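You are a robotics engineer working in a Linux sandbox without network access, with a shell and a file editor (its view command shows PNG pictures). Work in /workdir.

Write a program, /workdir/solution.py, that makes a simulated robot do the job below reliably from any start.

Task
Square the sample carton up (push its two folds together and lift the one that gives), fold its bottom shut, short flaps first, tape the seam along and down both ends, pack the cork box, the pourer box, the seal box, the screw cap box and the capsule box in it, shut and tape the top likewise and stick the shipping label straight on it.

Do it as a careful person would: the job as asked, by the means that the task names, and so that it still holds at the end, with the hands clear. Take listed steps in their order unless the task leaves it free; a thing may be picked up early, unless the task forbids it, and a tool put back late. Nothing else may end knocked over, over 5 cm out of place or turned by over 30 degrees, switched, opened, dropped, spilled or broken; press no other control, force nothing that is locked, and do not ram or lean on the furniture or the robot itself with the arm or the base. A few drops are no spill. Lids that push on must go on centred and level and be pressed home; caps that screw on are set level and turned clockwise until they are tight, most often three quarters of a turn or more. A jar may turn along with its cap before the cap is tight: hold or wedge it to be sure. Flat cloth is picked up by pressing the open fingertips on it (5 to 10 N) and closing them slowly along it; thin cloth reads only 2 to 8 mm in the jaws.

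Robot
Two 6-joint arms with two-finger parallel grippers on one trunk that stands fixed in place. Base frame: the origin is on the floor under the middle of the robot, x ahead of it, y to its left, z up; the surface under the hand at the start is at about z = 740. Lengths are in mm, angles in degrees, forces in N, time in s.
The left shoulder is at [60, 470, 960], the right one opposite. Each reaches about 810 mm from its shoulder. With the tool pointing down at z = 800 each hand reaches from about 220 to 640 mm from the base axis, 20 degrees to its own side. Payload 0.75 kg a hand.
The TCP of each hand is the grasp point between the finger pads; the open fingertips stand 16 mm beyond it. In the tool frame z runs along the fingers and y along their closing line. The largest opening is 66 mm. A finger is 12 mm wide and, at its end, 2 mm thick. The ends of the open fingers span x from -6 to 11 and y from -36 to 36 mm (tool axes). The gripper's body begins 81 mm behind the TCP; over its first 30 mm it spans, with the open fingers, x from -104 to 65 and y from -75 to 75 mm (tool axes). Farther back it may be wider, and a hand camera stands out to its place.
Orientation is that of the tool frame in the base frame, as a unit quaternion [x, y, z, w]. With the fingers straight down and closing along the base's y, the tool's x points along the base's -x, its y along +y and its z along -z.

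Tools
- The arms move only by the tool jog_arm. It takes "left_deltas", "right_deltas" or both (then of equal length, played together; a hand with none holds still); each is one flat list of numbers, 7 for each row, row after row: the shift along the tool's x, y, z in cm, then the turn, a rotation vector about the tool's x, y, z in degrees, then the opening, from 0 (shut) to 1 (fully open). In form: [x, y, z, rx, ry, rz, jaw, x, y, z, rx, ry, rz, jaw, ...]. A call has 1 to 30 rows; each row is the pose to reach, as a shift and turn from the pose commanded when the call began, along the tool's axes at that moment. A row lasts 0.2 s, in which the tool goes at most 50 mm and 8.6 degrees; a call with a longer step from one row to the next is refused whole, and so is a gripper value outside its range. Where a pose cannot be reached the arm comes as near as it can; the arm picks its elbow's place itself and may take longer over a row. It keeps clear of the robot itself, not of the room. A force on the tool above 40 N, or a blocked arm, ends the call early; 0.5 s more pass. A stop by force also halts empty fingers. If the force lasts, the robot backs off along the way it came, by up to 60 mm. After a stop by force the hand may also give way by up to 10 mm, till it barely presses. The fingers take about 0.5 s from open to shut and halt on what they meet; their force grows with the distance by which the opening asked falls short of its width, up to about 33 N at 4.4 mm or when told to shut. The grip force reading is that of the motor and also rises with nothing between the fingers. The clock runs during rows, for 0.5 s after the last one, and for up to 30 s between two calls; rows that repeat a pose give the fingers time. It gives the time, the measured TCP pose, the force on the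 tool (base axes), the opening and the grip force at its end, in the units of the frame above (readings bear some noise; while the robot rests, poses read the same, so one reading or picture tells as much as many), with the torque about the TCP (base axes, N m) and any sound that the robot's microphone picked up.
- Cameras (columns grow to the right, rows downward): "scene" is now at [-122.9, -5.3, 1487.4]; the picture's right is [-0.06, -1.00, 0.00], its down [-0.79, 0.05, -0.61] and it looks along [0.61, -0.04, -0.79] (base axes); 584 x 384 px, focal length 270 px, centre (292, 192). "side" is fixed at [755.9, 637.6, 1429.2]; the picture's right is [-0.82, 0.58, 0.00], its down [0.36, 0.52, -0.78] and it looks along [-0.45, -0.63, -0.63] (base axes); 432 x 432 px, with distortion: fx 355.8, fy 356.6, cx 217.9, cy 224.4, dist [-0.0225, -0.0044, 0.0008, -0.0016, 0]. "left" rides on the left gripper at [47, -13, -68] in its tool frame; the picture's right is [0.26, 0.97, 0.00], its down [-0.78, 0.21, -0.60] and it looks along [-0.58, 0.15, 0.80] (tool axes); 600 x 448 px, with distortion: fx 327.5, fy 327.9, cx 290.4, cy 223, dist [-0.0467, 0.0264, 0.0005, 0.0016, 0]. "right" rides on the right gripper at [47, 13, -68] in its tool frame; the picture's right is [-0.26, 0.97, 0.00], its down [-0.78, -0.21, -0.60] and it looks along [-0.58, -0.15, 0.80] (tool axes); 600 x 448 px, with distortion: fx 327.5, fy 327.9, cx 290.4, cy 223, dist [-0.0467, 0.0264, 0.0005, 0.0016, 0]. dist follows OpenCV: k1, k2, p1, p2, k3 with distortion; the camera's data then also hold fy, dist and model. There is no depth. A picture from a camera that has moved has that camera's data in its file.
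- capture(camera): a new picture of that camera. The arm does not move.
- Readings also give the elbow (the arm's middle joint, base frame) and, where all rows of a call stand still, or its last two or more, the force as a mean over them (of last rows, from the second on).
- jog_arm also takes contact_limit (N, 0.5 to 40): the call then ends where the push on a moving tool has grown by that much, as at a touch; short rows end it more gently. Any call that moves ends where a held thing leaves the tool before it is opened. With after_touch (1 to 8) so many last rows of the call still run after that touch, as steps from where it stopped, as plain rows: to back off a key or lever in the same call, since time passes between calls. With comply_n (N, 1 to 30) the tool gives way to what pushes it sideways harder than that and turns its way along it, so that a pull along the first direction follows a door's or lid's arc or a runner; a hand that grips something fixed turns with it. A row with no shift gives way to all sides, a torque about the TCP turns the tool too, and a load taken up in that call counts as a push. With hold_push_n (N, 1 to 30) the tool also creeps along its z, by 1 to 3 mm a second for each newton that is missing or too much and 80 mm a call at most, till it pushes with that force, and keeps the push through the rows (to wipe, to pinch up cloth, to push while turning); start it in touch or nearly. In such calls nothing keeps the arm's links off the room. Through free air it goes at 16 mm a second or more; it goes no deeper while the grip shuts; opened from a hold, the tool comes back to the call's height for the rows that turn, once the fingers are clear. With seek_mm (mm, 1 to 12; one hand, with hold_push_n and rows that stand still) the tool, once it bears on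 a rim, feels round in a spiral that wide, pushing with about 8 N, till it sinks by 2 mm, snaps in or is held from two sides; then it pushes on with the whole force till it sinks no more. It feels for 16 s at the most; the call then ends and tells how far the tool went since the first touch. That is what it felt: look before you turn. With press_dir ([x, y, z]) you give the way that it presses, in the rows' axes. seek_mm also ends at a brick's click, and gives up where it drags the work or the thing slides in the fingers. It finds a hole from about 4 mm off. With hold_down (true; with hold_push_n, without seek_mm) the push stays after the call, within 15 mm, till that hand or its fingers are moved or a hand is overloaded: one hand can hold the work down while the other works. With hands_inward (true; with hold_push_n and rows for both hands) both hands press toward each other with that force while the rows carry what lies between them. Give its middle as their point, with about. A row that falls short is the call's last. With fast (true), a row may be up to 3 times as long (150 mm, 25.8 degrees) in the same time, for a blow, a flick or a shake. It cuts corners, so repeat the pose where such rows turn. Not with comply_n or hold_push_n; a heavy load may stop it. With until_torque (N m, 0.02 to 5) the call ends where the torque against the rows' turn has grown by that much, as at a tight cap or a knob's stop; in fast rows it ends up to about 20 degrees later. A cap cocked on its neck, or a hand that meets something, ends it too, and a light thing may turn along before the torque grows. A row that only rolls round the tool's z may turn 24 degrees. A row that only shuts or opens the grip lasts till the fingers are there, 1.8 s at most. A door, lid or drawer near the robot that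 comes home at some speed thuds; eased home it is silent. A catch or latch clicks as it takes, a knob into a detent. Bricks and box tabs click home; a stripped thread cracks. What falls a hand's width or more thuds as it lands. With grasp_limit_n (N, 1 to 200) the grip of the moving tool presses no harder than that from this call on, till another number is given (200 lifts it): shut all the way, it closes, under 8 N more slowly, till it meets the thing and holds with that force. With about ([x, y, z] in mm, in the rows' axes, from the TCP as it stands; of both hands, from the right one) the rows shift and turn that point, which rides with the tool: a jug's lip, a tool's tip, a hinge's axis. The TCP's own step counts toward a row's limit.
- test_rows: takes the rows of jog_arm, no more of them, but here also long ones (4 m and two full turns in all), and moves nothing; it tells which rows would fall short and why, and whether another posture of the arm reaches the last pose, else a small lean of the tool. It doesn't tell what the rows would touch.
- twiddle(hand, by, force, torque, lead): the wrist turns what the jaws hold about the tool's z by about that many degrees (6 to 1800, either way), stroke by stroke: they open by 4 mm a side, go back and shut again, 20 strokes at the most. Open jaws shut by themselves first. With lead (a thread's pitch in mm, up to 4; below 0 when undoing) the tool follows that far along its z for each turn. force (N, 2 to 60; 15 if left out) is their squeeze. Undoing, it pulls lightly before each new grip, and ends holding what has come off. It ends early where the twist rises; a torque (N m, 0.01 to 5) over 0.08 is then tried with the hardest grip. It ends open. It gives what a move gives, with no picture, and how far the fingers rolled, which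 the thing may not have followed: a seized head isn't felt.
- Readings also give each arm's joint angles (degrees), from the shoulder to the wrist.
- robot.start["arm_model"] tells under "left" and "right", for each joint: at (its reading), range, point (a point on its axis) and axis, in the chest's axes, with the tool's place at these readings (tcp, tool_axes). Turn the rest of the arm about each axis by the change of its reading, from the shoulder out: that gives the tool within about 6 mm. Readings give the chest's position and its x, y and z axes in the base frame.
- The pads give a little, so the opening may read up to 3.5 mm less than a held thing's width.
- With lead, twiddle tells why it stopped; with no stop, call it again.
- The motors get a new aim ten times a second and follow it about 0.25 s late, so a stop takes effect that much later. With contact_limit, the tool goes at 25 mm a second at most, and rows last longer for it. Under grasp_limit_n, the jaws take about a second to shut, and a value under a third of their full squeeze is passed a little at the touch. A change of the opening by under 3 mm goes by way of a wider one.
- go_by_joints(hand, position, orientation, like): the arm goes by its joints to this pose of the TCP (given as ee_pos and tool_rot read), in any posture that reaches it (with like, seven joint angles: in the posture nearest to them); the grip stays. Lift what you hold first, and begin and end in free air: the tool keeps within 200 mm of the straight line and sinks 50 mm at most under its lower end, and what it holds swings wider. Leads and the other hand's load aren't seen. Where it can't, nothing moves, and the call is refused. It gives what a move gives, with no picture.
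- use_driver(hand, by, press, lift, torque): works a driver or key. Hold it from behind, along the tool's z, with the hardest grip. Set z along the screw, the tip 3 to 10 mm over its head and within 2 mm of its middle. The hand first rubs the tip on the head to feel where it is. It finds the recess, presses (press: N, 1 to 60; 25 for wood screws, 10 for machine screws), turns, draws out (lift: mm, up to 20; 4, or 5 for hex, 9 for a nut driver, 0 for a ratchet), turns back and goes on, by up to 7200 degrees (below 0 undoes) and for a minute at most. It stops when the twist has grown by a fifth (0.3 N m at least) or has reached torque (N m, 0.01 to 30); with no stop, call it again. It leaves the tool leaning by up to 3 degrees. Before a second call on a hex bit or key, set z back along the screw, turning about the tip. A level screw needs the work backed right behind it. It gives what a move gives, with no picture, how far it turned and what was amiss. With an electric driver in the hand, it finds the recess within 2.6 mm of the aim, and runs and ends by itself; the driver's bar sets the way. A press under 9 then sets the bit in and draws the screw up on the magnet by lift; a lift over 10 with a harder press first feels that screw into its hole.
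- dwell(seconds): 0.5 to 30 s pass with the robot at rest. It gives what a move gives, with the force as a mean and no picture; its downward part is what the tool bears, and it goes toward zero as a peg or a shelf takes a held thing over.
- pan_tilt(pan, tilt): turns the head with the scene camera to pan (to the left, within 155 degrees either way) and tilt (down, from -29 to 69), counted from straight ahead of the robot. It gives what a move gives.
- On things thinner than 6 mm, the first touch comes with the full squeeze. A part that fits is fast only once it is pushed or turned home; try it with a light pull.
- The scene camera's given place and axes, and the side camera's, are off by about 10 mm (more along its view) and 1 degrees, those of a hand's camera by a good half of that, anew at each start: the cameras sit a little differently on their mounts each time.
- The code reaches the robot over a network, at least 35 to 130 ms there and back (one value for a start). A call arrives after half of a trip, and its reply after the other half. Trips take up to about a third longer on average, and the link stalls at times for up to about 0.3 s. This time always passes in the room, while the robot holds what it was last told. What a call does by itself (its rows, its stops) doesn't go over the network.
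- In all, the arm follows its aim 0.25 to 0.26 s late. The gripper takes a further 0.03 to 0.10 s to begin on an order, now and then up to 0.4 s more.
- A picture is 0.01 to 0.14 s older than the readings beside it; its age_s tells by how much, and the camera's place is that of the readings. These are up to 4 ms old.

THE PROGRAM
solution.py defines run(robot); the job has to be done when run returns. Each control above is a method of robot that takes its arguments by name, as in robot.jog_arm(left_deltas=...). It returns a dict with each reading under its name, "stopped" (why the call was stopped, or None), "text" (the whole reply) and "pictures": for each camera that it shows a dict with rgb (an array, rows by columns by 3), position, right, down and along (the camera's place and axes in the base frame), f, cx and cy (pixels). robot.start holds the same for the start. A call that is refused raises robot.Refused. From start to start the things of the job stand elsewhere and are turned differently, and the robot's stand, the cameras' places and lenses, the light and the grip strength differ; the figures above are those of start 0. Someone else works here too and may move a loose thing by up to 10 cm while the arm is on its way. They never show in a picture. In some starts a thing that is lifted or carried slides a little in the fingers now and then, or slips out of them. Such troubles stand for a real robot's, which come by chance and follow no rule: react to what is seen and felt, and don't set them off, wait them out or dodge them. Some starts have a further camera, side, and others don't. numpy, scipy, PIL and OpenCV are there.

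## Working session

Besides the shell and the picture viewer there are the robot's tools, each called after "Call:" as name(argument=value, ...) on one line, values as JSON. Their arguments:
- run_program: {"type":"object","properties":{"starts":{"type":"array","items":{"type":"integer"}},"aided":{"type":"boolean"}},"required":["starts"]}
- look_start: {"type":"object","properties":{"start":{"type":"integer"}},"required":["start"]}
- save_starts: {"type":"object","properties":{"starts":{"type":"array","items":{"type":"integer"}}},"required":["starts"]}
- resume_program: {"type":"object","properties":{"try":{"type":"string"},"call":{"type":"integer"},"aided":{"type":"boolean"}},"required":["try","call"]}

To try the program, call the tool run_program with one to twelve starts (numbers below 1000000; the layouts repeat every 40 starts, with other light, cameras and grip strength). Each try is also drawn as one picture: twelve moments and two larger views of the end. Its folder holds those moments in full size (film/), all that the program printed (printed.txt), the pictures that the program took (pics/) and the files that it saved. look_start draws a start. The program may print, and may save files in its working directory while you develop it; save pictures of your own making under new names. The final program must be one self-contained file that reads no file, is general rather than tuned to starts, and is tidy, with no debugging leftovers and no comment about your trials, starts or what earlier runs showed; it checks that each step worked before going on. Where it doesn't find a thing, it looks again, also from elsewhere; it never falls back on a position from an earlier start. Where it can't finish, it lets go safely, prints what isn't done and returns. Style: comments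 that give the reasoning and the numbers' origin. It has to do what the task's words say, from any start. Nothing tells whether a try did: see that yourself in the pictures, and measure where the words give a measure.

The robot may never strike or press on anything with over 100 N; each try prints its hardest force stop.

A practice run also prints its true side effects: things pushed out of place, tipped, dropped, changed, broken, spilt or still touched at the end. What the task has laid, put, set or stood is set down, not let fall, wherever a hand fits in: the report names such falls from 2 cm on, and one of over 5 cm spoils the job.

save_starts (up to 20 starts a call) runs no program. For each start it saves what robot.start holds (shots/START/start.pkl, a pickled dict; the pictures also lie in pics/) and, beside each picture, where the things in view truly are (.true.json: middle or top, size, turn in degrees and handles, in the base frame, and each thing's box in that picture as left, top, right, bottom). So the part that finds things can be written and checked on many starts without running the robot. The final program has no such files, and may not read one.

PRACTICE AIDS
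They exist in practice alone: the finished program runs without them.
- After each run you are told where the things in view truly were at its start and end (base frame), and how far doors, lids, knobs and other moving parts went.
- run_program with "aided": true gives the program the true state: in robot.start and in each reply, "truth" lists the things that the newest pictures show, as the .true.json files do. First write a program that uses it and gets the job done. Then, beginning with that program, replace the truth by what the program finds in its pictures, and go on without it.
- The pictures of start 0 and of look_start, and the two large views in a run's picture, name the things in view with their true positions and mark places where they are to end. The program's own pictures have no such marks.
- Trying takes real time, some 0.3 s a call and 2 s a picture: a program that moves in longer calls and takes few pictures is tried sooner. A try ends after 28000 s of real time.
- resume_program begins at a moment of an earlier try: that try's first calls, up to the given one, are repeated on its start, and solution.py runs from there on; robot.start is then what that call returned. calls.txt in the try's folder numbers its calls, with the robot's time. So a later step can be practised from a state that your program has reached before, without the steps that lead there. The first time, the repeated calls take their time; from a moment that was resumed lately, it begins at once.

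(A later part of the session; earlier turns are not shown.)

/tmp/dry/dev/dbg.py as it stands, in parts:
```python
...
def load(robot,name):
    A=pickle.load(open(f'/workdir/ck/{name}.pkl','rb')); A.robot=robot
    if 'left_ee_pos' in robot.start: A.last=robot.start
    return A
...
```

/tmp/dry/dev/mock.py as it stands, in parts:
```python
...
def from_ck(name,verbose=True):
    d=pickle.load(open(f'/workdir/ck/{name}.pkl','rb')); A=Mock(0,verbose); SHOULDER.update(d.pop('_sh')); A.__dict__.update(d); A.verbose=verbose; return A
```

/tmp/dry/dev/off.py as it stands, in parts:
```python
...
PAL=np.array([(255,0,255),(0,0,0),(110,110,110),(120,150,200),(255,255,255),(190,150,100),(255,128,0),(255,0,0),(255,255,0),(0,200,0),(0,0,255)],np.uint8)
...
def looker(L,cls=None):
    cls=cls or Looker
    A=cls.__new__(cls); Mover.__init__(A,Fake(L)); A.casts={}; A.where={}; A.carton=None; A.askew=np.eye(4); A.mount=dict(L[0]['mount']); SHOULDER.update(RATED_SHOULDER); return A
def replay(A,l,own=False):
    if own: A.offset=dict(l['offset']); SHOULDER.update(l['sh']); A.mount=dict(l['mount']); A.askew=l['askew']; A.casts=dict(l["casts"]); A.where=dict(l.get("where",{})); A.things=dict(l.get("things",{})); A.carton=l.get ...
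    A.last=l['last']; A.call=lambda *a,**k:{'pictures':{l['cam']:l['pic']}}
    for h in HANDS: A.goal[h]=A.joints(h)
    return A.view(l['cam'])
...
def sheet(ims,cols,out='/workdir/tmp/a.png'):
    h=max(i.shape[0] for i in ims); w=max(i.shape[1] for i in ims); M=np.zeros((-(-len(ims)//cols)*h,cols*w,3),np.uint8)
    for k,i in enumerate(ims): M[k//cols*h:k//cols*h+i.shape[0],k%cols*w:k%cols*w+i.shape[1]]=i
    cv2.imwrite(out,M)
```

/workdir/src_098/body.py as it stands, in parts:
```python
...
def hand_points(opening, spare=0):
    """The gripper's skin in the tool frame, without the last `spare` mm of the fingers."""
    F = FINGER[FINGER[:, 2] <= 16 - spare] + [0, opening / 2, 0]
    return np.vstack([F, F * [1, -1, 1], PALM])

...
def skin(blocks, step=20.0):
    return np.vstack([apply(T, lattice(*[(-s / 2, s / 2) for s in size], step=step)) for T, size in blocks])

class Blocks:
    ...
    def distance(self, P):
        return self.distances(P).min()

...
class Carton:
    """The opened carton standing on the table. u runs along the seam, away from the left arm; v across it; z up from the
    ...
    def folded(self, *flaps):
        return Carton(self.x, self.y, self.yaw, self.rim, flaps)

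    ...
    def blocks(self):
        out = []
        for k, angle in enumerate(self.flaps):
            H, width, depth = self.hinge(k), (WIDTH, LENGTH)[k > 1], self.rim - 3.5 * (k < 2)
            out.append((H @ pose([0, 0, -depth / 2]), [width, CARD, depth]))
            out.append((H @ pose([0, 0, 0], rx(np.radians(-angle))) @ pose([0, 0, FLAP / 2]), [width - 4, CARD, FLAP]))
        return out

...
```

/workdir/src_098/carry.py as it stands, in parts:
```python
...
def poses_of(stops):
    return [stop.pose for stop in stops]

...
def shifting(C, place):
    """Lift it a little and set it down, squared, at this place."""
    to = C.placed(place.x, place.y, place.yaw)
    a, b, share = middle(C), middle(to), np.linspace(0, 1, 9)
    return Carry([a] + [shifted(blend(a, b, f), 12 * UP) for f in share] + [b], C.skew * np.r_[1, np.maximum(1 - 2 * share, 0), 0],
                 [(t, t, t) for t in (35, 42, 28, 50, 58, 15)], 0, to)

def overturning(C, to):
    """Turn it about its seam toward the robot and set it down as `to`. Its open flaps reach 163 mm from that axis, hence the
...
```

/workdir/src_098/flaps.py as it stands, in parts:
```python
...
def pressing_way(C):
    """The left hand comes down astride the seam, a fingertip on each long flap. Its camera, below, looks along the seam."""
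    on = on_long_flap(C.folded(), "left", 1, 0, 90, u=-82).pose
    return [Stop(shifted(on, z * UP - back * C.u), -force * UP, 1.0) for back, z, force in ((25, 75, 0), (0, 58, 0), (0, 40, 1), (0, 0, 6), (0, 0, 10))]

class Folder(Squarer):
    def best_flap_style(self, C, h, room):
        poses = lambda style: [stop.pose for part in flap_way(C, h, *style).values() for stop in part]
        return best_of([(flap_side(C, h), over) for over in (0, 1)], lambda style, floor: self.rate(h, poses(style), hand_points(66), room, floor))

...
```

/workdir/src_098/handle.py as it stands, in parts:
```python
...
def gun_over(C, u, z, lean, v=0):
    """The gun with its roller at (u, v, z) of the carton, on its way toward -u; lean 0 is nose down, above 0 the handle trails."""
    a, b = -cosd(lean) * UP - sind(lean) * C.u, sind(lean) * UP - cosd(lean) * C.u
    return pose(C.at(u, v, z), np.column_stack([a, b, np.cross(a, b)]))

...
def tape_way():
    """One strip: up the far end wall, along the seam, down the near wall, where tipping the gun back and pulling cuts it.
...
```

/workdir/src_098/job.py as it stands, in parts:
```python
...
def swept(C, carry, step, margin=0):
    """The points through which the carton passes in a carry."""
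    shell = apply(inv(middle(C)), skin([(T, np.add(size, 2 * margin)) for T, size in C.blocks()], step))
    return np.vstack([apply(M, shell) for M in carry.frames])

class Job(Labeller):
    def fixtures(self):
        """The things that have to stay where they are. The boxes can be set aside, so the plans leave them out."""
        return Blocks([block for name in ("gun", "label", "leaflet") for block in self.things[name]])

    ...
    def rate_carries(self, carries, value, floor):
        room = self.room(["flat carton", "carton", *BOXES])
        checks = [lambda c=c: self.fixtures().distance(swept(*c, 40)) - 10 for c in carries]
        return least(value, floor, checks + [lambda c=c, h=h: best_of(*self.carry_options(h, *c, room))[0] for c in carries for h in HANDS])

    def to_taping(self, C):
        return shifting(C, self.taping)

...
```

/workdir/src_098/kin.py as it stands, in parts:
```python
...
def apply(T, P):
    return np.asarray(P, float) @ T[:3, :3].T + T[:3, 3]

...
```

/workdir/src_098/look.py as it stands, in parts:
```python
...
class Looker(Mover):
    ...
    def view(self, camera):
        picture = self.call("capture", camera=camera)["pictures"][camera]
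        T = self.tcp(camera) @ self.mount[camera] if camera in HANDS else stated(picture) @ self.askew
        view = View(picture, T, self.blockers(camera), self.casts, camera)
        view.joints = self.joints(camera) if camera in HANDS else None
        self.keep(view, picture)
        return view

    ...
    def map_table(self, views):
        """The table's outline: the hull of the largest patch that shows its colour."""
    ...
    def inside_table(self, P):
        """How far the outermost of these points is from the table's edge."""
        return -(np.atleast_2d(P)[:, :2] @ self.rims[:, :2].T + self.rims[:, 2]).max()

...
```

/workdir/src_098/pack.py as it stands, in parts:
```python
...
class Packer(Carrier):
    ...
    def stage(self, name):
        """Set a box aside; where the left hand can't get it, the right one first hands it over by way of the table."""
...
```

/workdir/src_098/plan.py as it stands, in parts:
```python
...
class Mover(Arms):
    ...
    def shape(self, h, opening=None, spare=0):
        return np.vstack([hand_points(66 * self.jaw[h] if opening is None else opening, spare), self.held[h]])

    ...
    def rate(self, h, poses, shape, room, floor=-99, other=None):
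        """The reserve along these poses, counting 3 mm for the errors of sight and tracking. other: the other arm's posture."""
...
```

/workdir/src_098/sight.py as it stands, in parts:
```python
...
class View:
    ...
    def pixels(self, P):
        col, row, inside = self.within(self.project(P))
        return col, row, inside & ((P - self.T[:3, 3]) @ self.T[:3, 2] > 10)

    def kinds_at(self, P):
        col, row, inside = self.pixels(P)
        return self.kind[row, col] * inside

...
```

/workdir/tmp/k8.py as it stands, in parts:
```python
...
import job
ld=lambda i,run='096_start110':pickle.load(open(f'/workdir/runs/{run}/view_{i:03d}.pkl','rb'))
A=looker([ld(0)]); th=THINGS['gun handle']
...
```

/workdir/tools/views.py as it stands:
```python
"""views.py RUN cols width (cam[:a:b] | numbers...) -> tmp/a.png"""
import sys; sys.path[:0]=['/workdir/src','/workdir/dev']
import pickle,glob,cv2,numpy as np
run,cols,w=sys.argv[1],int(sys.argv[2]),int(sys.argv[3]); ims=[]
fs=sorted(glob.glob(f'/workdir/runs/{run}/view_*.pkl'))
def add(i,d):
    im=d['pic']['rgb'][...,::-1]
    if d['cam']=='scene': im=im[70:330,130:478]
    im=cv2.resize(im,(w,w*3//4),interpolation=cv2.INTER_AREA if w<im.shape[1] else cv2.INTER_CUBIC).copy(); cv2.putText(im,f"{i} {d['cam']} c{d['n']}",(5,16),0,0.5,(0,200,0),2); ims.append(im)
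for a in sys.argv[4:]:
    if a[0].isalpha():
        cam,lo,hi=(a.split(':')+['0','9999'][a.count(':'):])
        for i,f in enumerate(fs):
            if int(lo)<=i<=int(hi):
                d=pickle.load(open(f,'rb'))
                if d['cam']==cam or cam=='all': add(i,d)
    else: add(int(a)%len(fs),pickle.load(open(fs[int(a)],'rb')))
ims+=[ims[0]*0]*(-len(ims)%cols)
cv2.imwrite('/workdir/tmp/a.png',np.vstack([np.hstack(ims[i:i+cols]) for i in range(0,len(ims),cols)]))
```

```bash
cd /workdir && export OMP_NUM_THREADS=1 OPENBLAS_NUM_THREADS=1; cat > tmp/b2.py <<'E'
import sys; sys.path[:0]=['/workdir/dev','/workdir/src']
from mock import *
A=from_ck('098_start75_s0')
print({h:np.degrees(A.offset[h]).round(1) for h in HANDS},SHOULDER)
room=A.room(["flat carton", "carton", "gun", *BOXES])
for x in ([370,-190,-49],[385,-200,-52],[415,-200,-52]):
    C=Carton(*x,BOTTOM_UP); U=Carton(*x,UPRIGHT)
    gun=np.vstack([hand_points(22), apply(inv(GUN_HUNG), skin(GUN, 40))])
    ways=[[gun_over(D, *stop[:3]) @ GUN_HUNG for stage in tape_way() for stop in stage.stops] for D in (C, U)]
    print(x,A.fixtures().distance(skin(C.blocks(), 40)) - 15,A.inside_table(C.at(-LENGTH / 2, -WIDTH / 2, 0)) / 5 + 14,[A.rate('right',w,gun,room)+6 for w in ways],A.rate("left", poses_of(pressing_way(C)), hand_points(66), room),[A.best_flap_style(U,h,room)[0] for h in HANDS],A.rate_carries([(U, shifting(U, U))], 99, -99) + 4)
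A.taping=Carton(415,-200,-52,BOTTOM_UP)
for x in ([360,-130,-90],[420,-160,-85]):
    C=Carton(*x,BOTTOM_UP,SPRUNG); t=C.folded(*SHUT)
    print(x,A.inside_table(C.at(0, -WIDTH / 2, 0)),[A.best_flap_style(C,h,room)[0] for h in HANDS],A.fixtures().distance(swept(t, overturning(t, Carton(*x, UPRIGHT)), 40)) - 8,A.rate_carries([(C, A.to_taping(C))], 99, -99))
print(A.rims.round(2))
E
python tmp/b2.py; grep -h "calibration" runs/09*/log.txt | cut -c1-100
```

```text
{'left': array([-1. ,  0.3, -0.1,  4.2, -0.1, -0.2]), 'right': array([ 0.5, -0.1,  0.2, -0.2, -2.7,  0. ])} {'left': array([ 60.7, 469.1, 960. ]), 'right': array([  59. , -469.8,  960. ])}
[370, -190, -49] 156.31013052832037 -9.27091632778697 [11.799514100534907, 20.395379261067035] 14.507862759536087 [15.368152111425736, 7.00163278591683] 12.702050623769313
[385, -200, -52] 146.33552480993603 -5.827242288475691 [7.604546358605603, 20.769423333072233] 7.838480319252767 [14.712660767340603, 6.829643934902442] 16.42683426483427
[415, -200, -52] 122.16260112504773 0.09313422272031247 [6.635368419289914, 21.336938526553467] 0.6609601621187267 [14.89082432061664, 0.9661815435034932] 17.065859581633323
[360, -130, -90] -72.18737562543737 [29.03969879315877, 24.91756941316792] 40.681528199455535 16.752832512496525
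[420, -160, -85] -6.563497227875359 [15.409754436553309, 12.19816550539455] 32.38221566696004 16.752832512496525
[[    1.     -0.   -912. ]
 [    0.      1.   -404. ]
 [   -0.7    -0.7  -438.4]
 [   -1.      0.    256. ]
 [   -0.     -1.   -886.3]
 [    0.1    -1.  -1012. ]
 [   -0.     -1.   -900. ]
 [   -0.9     0.4   267.4]
 [   -1.      0.2   362.1]
 [   -1.      0.2   363.2]
 [   -0.7     0.7    36.8]
 [   -0.9     0.5   223.6]]
51 v20 calibration [-1.7  3.  -2.2 -3.8 -1.2  1.7  3.9 -9.3] 89.5
52 v20 calibration [ 0.5 -1.3  0.2  3.8 -0.2  1.1 -0.1 -6.2] 92.0
50 v20 calibration [ 0.4 -1.5  0.6 -6.  -0.3  1.1 -0.5 -0. ] 95.6
51 v20 calibration [ 0.   1.2  3.  11.5  0.3 -0.7  1.4 13.2] 90.2
51 v20 calibration [-0.7  5.3  1.1  1.4  1.2 -3.6 -0.  21.7] 94.3
54 v20 calibration [-0.8  0.1 -3.3  1.3  0.5 -4.8  1.   1.4] 89.6
51 v20 calibration [ 0.4  0.4  0.8 -5.9 -0.7  3.2 -0.7 -3.1] 94.7
52 v20 calibration [ 1.4 -5.7 -0.4  1.9 -0.4  1.3  2.7  8.4] 88.3
51 v20 calibration [-1.7  3.1 -2.1 -5.4 -1.1  1.6  3.8 -8.4] 89.9
51 v20 calibration [ 0.6 -1.3  0.2  3.6 -0.8  1.1 -0.  -5.8] 91.9
53 v20 calibration [  0.4  -1.3  -0.6  -3.9  -0.7   2.8  -0.8 -11.5] 92.7
53 v20 calibration [-0.2 -1.1 -1.7 -4.6  0.6 -3.3  0.5 -1.5] 95.6
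53 v20 calibration [ 0.7 -1.2  0.6 -7.  -0.3  2.  -0.3 -4.2] 89.2
53 v20 calibration [ 0.2 -0.7 -0.8  3.5  1.2 -3.4 -1.8  0.3] 95.0
50 v20 calibration [ 0.2  1.3  1.8  5.3  0.9 -0.8 -0.1  6.8] 94.7
52 v20 calibration [ 1.4 -5.7 -0.3  1.3 -0.7  1.3  2.7  8.2] 91.4
51 v20 calibration [ 0.7 -1.3  0.2  3.7 -0.7  1.1 -0.  -5.9] 91.5
53 v20 calibration [  0.4  -1.3  -0.6  -4.3  -0.7   2.8  -0.8 -11.5] 92.9
53 v20 calibration [-0.2 -1.1 -1.7 -5.7  0.7 -3.3  0.6 -1.2] 94.4
51 v20 calibration [ 0.3 -0.4  0.7  3.4  0.4  1.1  0.2  4.4] 95.2
50 v20 calibration [  0.1  -2.2  -0.2 -13.8   0.1  -0.6   1.   -7.7] 96.1
53 v20 calibration [-0.2 -0.5  1.3  2.1 -1.   2.2  1.2 -1.3] 87.4
53 v20 calibration [-1.1  0.9 -2.   2.2 -0.  -4.3  2.   9.4] 95.7
52 v20 calibration [-0.8  1.3 -0.9 -4.6  0.1 -2.3  1.1 -2.9] 96.6
52 v20 calibration [ -1.    4.2  -0.1 -12.7   0.5  -0.2  -2.7  -3.7] 93.3
51 v20 calibration [ 0.4 -0.9 -0.1 -9.7  0.   1.3 -2.2 -4.2] 93.3
51 v20 calibration [-0.5  2.4  0.7  8.   2.  -4.4 -1.9 -4.2] 95.6
52 v20 calibration [-0.9  2.4  0.1 -8.6  0.6  0.2  0.1 -4.3] 92.2
52 v20 calibration [  0.9  -1.6   2.7   1.7  -1.    5.2  -0.4 -12.1] 93.6
```

```bash
cd /workdir && export OMP_NUM_THREADS=1 OPENBLAS_NUM_THREADS=1; python tools/views.py 098_start75 3 500 21 22 23; cat dev/off.py | head -40
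```

```text
"""offline replay of logged views"""
import sys; sys.path[:0]=['/workdir/src','/workdir/tools','/workdir/dev']
from look import *
import look, pickle, glob, time
np.set_printoptions(precision=2,suppress=True,linewidth=200)
PAL=np.array([(255,0,255),(0,0,0),(110,110,110),(120,150,200),(255,255,255),(190,150,100),(255,128,0),(255,0,0),(255,255,0),(0,200,0),(0,0,255)],np.uint8)
def logs(run): return [pickle.load(open(f,'rb')) for f in sorted(glob.glob(f'/workdir/runs/{run}/view_*.pkl'))]
class Fake:
    def __init__(s,L): s.L=L; s.start={**L[0]['last'],'pictures':{}}
def looker(L,cls=None):
    cls=cls or Looker
    A=cls.__new__(cls); Mover.__init__(A,Fake(L)); A.casts={}; A.where={}; A.carton=None; A.askew=np.eye(4); A.mount=dict(L[0]['mount']); SHOULDER.update(RATED_SHOULDER); return A
def replay(A,l,own=False):
    if own: A.offset=dict(l['offset']); SHOULDER.update(l['sh']); A.mount=dict(l['mount']); A.askew=l['askew']; A.casts=dict(l["casts"]); A.where=dict(l.get("where",{})); A.things=dict(l.get("things",{})); A.carton=l.get("carton")
    A.last=l['last']; A.call=lambda *a,**k:{'pictures':{l['cam']:l['pic']}}
    for h in HANDS: A.goal[h]=A.joints(h)
    return A.view(l['cam'])
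def truths(L): return {t['name']:t for l in L for t in (l['truth'] or [])}
def draw(v,shapes,s=1,kinds=True,reach=None):
    im=v.rgb.astype(np.uint8)
    im=cv2.resize(np.hstack([im,PAL[v.kind]]) if kinds else im,None,fx=s,fy=s,interpolation=cv2.INTER_NEAREST)
    dot=lambda p,c:cv2.circle(im,tuple(np.round(np.clip((p+0.5)*s-0.5,-1e4,1e4)).astype(int).tolist()),1,c,-1)
    for parts in shapes:
        W,n,o=v.outline(parts)
        for p in v.project(W@np.vstack([p.corners for p in parts])): dot(p,(0,255,0))
        if reach:
            for p in v.edges(parts,reach)[2]: dot(p,(255,0,0))
    return np.ascontiguousarray(im[...,::-1])
def sheet(ims,cols,out='/workdir/tmp/a.png'):
    h=max(i.shape[0] for i in ims); w=max(i.shape[1] for i in ims); M=np.zeros((-(-len(ims)//cols)*h,cols*w,3),np.uint8)
    for k,i in enumerate(ims): M[k//cols*h:k//cols*h+i.shape[0],k%cols*w:k%cols*w+i.shape[1]]=i
    cv2.imwrite(out,M)
```

View /workdir/tmp/a.png

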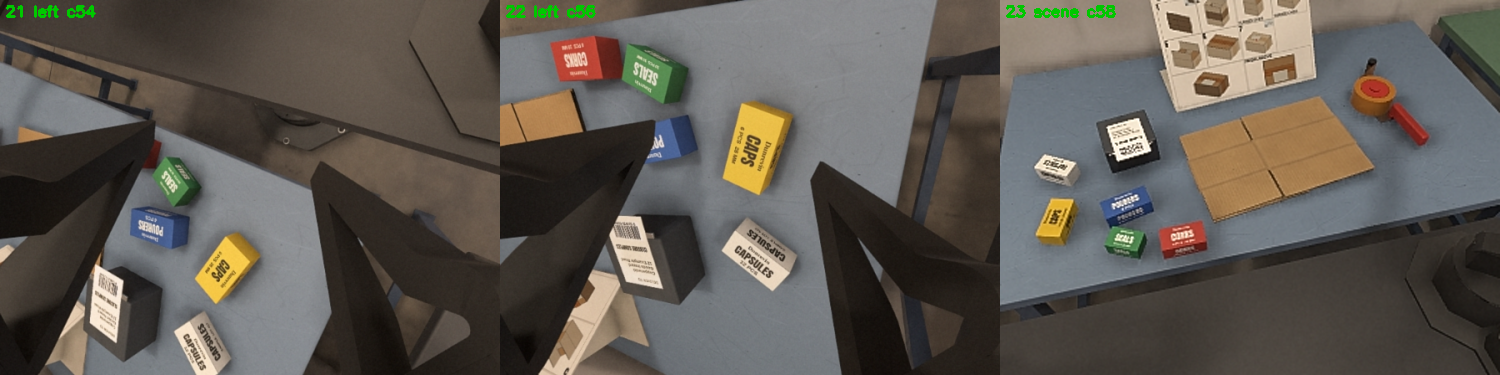

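```bash
cd /workdir && export OMP_NUM_THREADS=1 OPENBLAS_NUM_THREADS=1; cat > tmp/b3.py <<'E'
import sys; sys.path[:0]=['/workdir/dev']
from off import *
ims=[]
for run in sys.argv[1:]:
    ld=lambda i:pickle.load(open(f'/workdir/runs/{run}/view_{i:03d}.pkl','rb'))
    A=looker([ld(0)])
    V=[replay(A,ld(i),True) for i in (21,22,23)]
    cell, low = 8.0, np.array([120.0, -900.0])
    grid = low + cell * np.moveaxis(np.indices((100, 185)), 0, -1)
    kinds = np.array([view.kinds_at(np.dstack([grid, np.full(grid.shape[:2], TABLE)])) for view in V])
    A.map_table(V)
    ins=(grid@A.rims[:,:2].T+A.rims[:,2]).max(2)<0
    row=[PAL[k][::-1,::-1,::-1] for k in kinds]+[(np.dstack([ins]*3)*255).astype(np.uint8)[::-1,::-1]]
    ims+=[cv2.resize(r,None,fx=2,fy=2,interpolation=0) for r in row]
    print(run,[round(min([x for x in range(100,500,5) if A.inside_table([x,y,0])>0]+[999])) for y in (300,100,-100,-300,-500)])
sheet(ims,4)
E
python tmp/b3.py 098_start75 098_start76 098_start72 098_start68
```

```text
098_start75 [420, 385, 355, 320, 290]
098_start76 [250, 255, 260, 265, 270]
098_start72 [270, 255, 250, 245, 245]
098_start68 [210, 210, 205, 205, 205]
```

View /workdir/tmp/a.png

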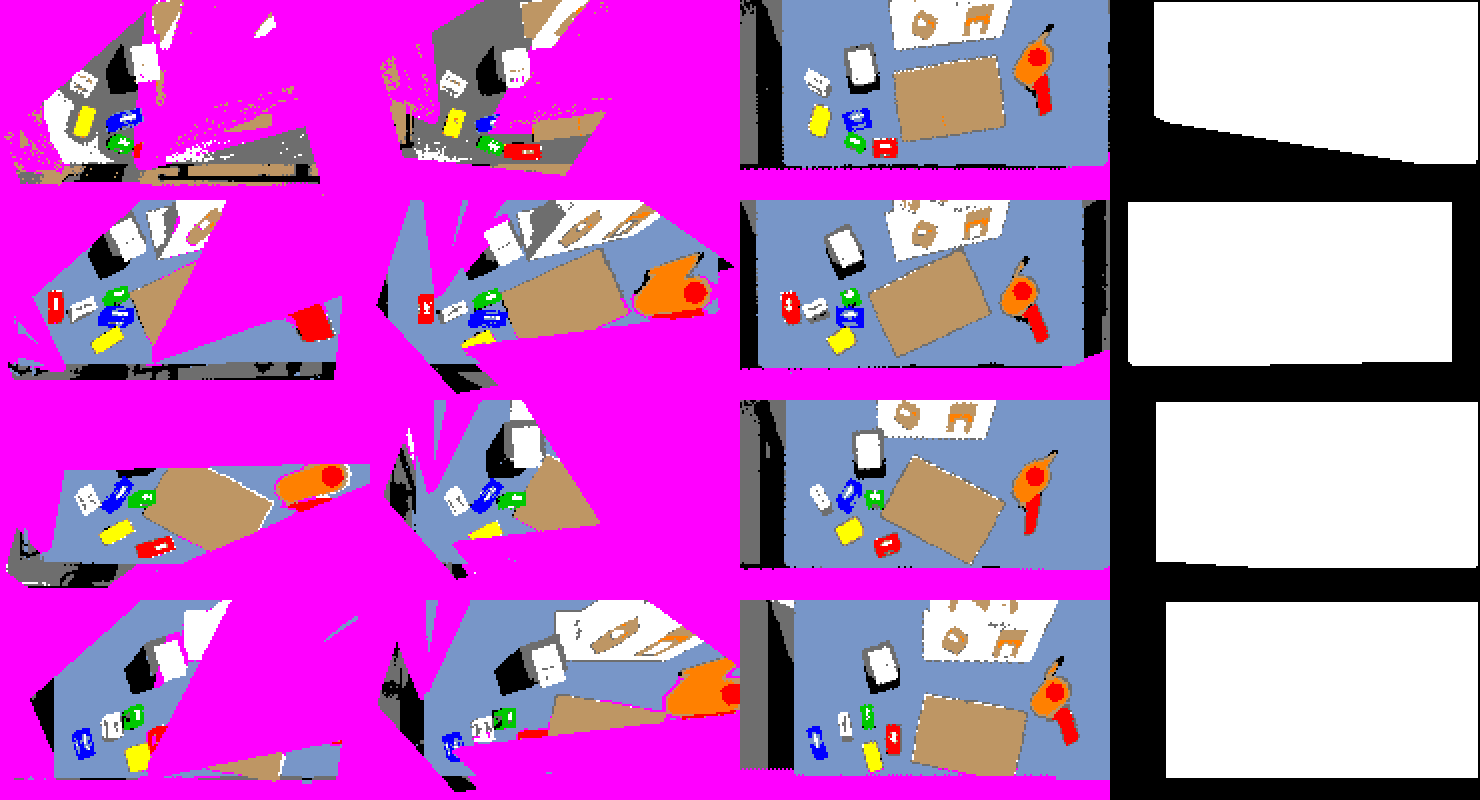

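```bash
cd /workdir && export OMP_NUM_THREADS=1 OPENBLAS_NUM_THREADS=1; cat > tmp/b4.py <<'E'
import sys,os; sys.path[:0]=['/workdir/dev']
from off import *
for d in sorted(glob.glob('/workdir/runs/09[068]_*')):
    if not os.path.exists(d+'/view_023.pkl'): continue
    l=pickle.load(open(d+'/view_023.pkl','rb'))
    print(d[-12:],{k:(v[0].round(2).tolist(),round(float(v[1]),2)) for k,v in l['casts'].items()})
run='098_start75'
ld=lambda i:pickle.load(open(f'/workdir/runs/{run}/view_{i:03d}.pkl','rb'))
A=looker([ld(0)])
for i in range(0,13):
    l=ld(i); v=replay(A,l,True)
    log=np.log(v.rgb+4); tint,light=log[...,[0,2]]-log[...,[1]],log[...,1]
    px=v.pixels(np.stack(np.meshgrid(np.arange(270, 620, 6.0), np.arange(-750, 360, 6.0), TABLE), -1).reshape(-1, 3))
    t, l2 = (m[px[1], px[0]] for m in (tint, light)); ok=px[2]&(l2>4.2)
    print(i,v.camera,ok.sum(),np.histogram((t[:,1]-t[:,0])[ok],np.arange(-0.8,0.7,0.1))[0], list(l['casts']))
E
python tmp/b4.py
```

```text
090_start106 {'scene': ([-0.10999999940395355, 0.07999999821186066], 4.84), 'left': ([-0.10000000149011612, 0.07000000029802322], 4.82), 'right': ([-0.10000000149011612, 0.05999999865889549], 4.78)}
090_start110 {'scene': ([-0.10999999940395355, 0.10000000149011612], 4.8), 'left': ([-0.11999999731779099, 0.10999999940395355], 4.81), 'right': ([-0.17000000178813934, 0.15000000596046448], 4.97)}
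/090_start52 {'scene': ([-0.17000000178813934, 0.11999999731779099], 4.84), 'left': ([-0.10000000149011612, 0.09000000357627869], 4.88), 'right': ([-0.14000000059604645, 0.10999999940395355], 4.92)}
/090_start54 {'scene': ([-0.18000000715255737, 0.18000000715255737], 4.94), 'left': ([-0.1599999964237213, 0.15000000596046448], 4.95), 'right': ([-0.11999999731779099, 0.15000000596046448], 4.85)}
/090_start55 {'scene': ([-0.15000000596046448, 0.17000000178813934], 4.97), 'left': ([-0.12999999523162842, 0.15000000596046448], 5.01), 'right': ([-0.17000000178813934, 0.15000000596046448], 4.74)}
/090_start57 {'scene': ([-0.07999999821186066, 0.05999999865889549], 4.87), 'left': ([-0.10000000149011612, 0.10999999940395355], 5.02), 'right': ([-0.05999999865889549, 0.07999999821186066], 5.0)}
/090_start59 {'scene': ([-0.15000000596046448, 0.14000000059604645], 4.9), 'left': ([-0.11999999731779099, 0.14000000059604645], 5.06), 'right': ([-0.17000000178813934, 0.15000000596046448], 5.0)}
/090_start98 {'scene': ([-0.07000000029802322, 0.12999999523162842], 4.97), 'left': ([-0.10000000149011612, 0.14000000059604645], 5.01), 'right': ([-0.05999999865889549, 0.12999999523162842], 4.97)}
096_start106 {'scene': ([-0.10999999940395355, 0.07999999821186066], 4.84), 'left': ([-0.10000000149011612, 0.07000000029802322], 4.82), 'right': ([-0.10000000149011612, 0.05999999865889549], 4.78)}
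096_start110 {'scene': ([-0.10999999940395355, 0.10000000149011612], 4.8), 'left': ([-0.11999999731779099, 0.10999999940395355], 4.8), 'right': ([-0.1599999964237213, 0.14000000059604645], 4.91)}
/096_start61 {'scene': ([-0.09000000357627869, 0.10999999940395355], 4.88), 'left': ([-0.09000000357627869, 0.12999999523162842], 4.98), 'right': ([-0.07999999821186066, 0.10000000149011612], 5.1)}
/096_start62 {'scene': ([-0.11999999731779099, 0.18000000715255737], 4.99), 'left': ([-0.11999999731779099, 0.15000000596046448], 5.31), 'right': ([-0.07999999821186066, 0.12999999523162842], 5.15)}
/096_start63 {'scene': ([-0.10999999940395355, 0.12999999523162842], 4.86), 'left': ([-0.14000000059604645, 0.12999999523162842], 4.99), 'right': ([-0.12999999523162842, 0.12999999523162842], 5.0)}
/096_start65 {'scene': ([-0.09000000357627869, 0.11999999731779099], 4.92), 'left': ([-0.09000000357627869, 0.11999999731779099], 5.01), 'right': ([-0.10999999940395355, 0.11999999731779099], 4.87)}
/096_start67 {'scene': ([-0.15000000596046448, 0.1899999976158142], 4.99), 'left': ([-0.14000000059604645, 0.17000000178813934], 4.91), 'right': ([-0.05999999865889549, 0.12999999523162842], 4.79)}
/096_start98 {'scene': ([-0.07000000029802322, 0.12999999523162842], 4.97), 'left': ([-0.10000000149011612, 0.14000000059604645], 5.01), 'right': ([-0.05999999865889549, 0.12999999523162842], 4.97)}
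/098_start68 {'scene': ([-0.07999999821186066, 0.10000000149011612], 5.15), 'left': ([-0.11999999731779099, 0.12999999523162842], 5.13), 'right': ([-0.10000000149011612, 0.11999999731779099], 5.08)}
/098_start69 {'scene': ([-0.07000000029802322, 0.10000000149011612], 4.79), 'left': ([-0.029999999329447746, 0.07999999821186066], 4.96), 'right': ([-0.05000000074505806, 0.05999999865889549], 4.86)}
/098_start71 {'scene': ([-0.07000000029802322, 0.09000000357627869], 4.98), 'left': ([-0.07999999821186066, 0.07999999821186066], 5.06), 'right': ([-0.09000000357627869, 0.09000000357627869], 5.01)}
/098_start72 {'scene': ([-0.10999999940395355, 0.15000000596046448], 4.83), 'left': ([-0.09000000357627869, 0.15000000596046448], 4.73), 'right': ([-0.07999999821186066, 0.11999999731779099], 4.86)}
/098_start74 {'scene': ([-0.10999999940395355, 0.10999999940395355], 4.98), 'left': ([-0.11999999731779099, 0.10000000149011612], 5.19), 'right': ([-0.07999999821186066, 0.09000000357627869], 5.05)}
/098_start75 {'scene': ([-0.07000000029802322, 0.05999999865889549], 4.85), 'right': ([-0.05999999865889549, 0.07000000029802322], 4.86)}
/098_start76 {'scene': ([-0.1599999964237213, 0.14000000059604645], 4.95), 'left': ([-0.20999999344348907, 0.17000000178813934], 5.03), 'right': ([-0.10000000149011612, 0.12999999523162842], 4.76)}
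/098_start77 {'scene': ([-0.14000000059604645, 0.15000000596046448], 4.82), 'left': ([-0.15000000596046448, 0.17000000178813934], 4.94), 'right': ([-0.15000000596046448, 0.14000000059604645], 4.98)}
/098_start78 {'scene': ([-0.11999999731779099, 0.10000000149011612], 5.01), 'left': ([-0.07000000029802322, 0.09000000357627869], 5.11), 'right': ([-0.11999999731779099, 0.10999999940395355], 5.03)}
/098_start79 {'scene': ([-0.1899999976158142, 0.1899999976158142], 4.74), 'left': ([-0.1599999964237213, 0.14000000059604645], 4.9), 'right': ([-0.10999999940395355, 0.14000000059604645], 4.8)}
0 scene 10410 [2037  773  119   96   80   82  311  288  429 5643   43   31   20   16] ['scene']
1 left 5646 [2618  100   37   27   85  121  236   83 2084    1    0    0    0    0] ['scene']
2 left 6476 [2482   77   42   29   51   81  217  140 3160    0    0    1    0    2] ['scene']
3 left 6956 [2390   92   43  113  330   70   50  118 3581    6    2    3    1    6] ['scene']
4 left 4796 [2361  123   42   39   27   46  134  103 1613    9    2    6    5    3] ['scene']
5 left 7429 [2768   96   40   32  427  103  106  152 3522    2    5    1    2    7] ['scene']
6 left 5278 [2511   85   25   25   45   40   29   54 2410    0    0    0    0    0] ['scene']
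7 left 6056 [2452  107   36   23   45   63   52  118 3085    3    0    0    1    1] ['scene']
8 left 7530 [3612  163   64   58   65  115  283  319 2671    7    3    6   21   79] ['scene']
9 left 5694 [2752  133   35   34   32   37   54  108 2374    2    3    8   27   26] ['scene']
10 left 6749 [2695   66   40   33   37  133  162   75 3249    4    0    0    1    1] ['scene']
11 right 5823 [ 908 1763   47   26   26   26  154  267  164 2340    2    0    1    1] ['scene', 'right']
12 right 4393 [1194 1180   46   16   16   13   25   29   42 1787    0    0    0    0] ['scene', 'right']
```

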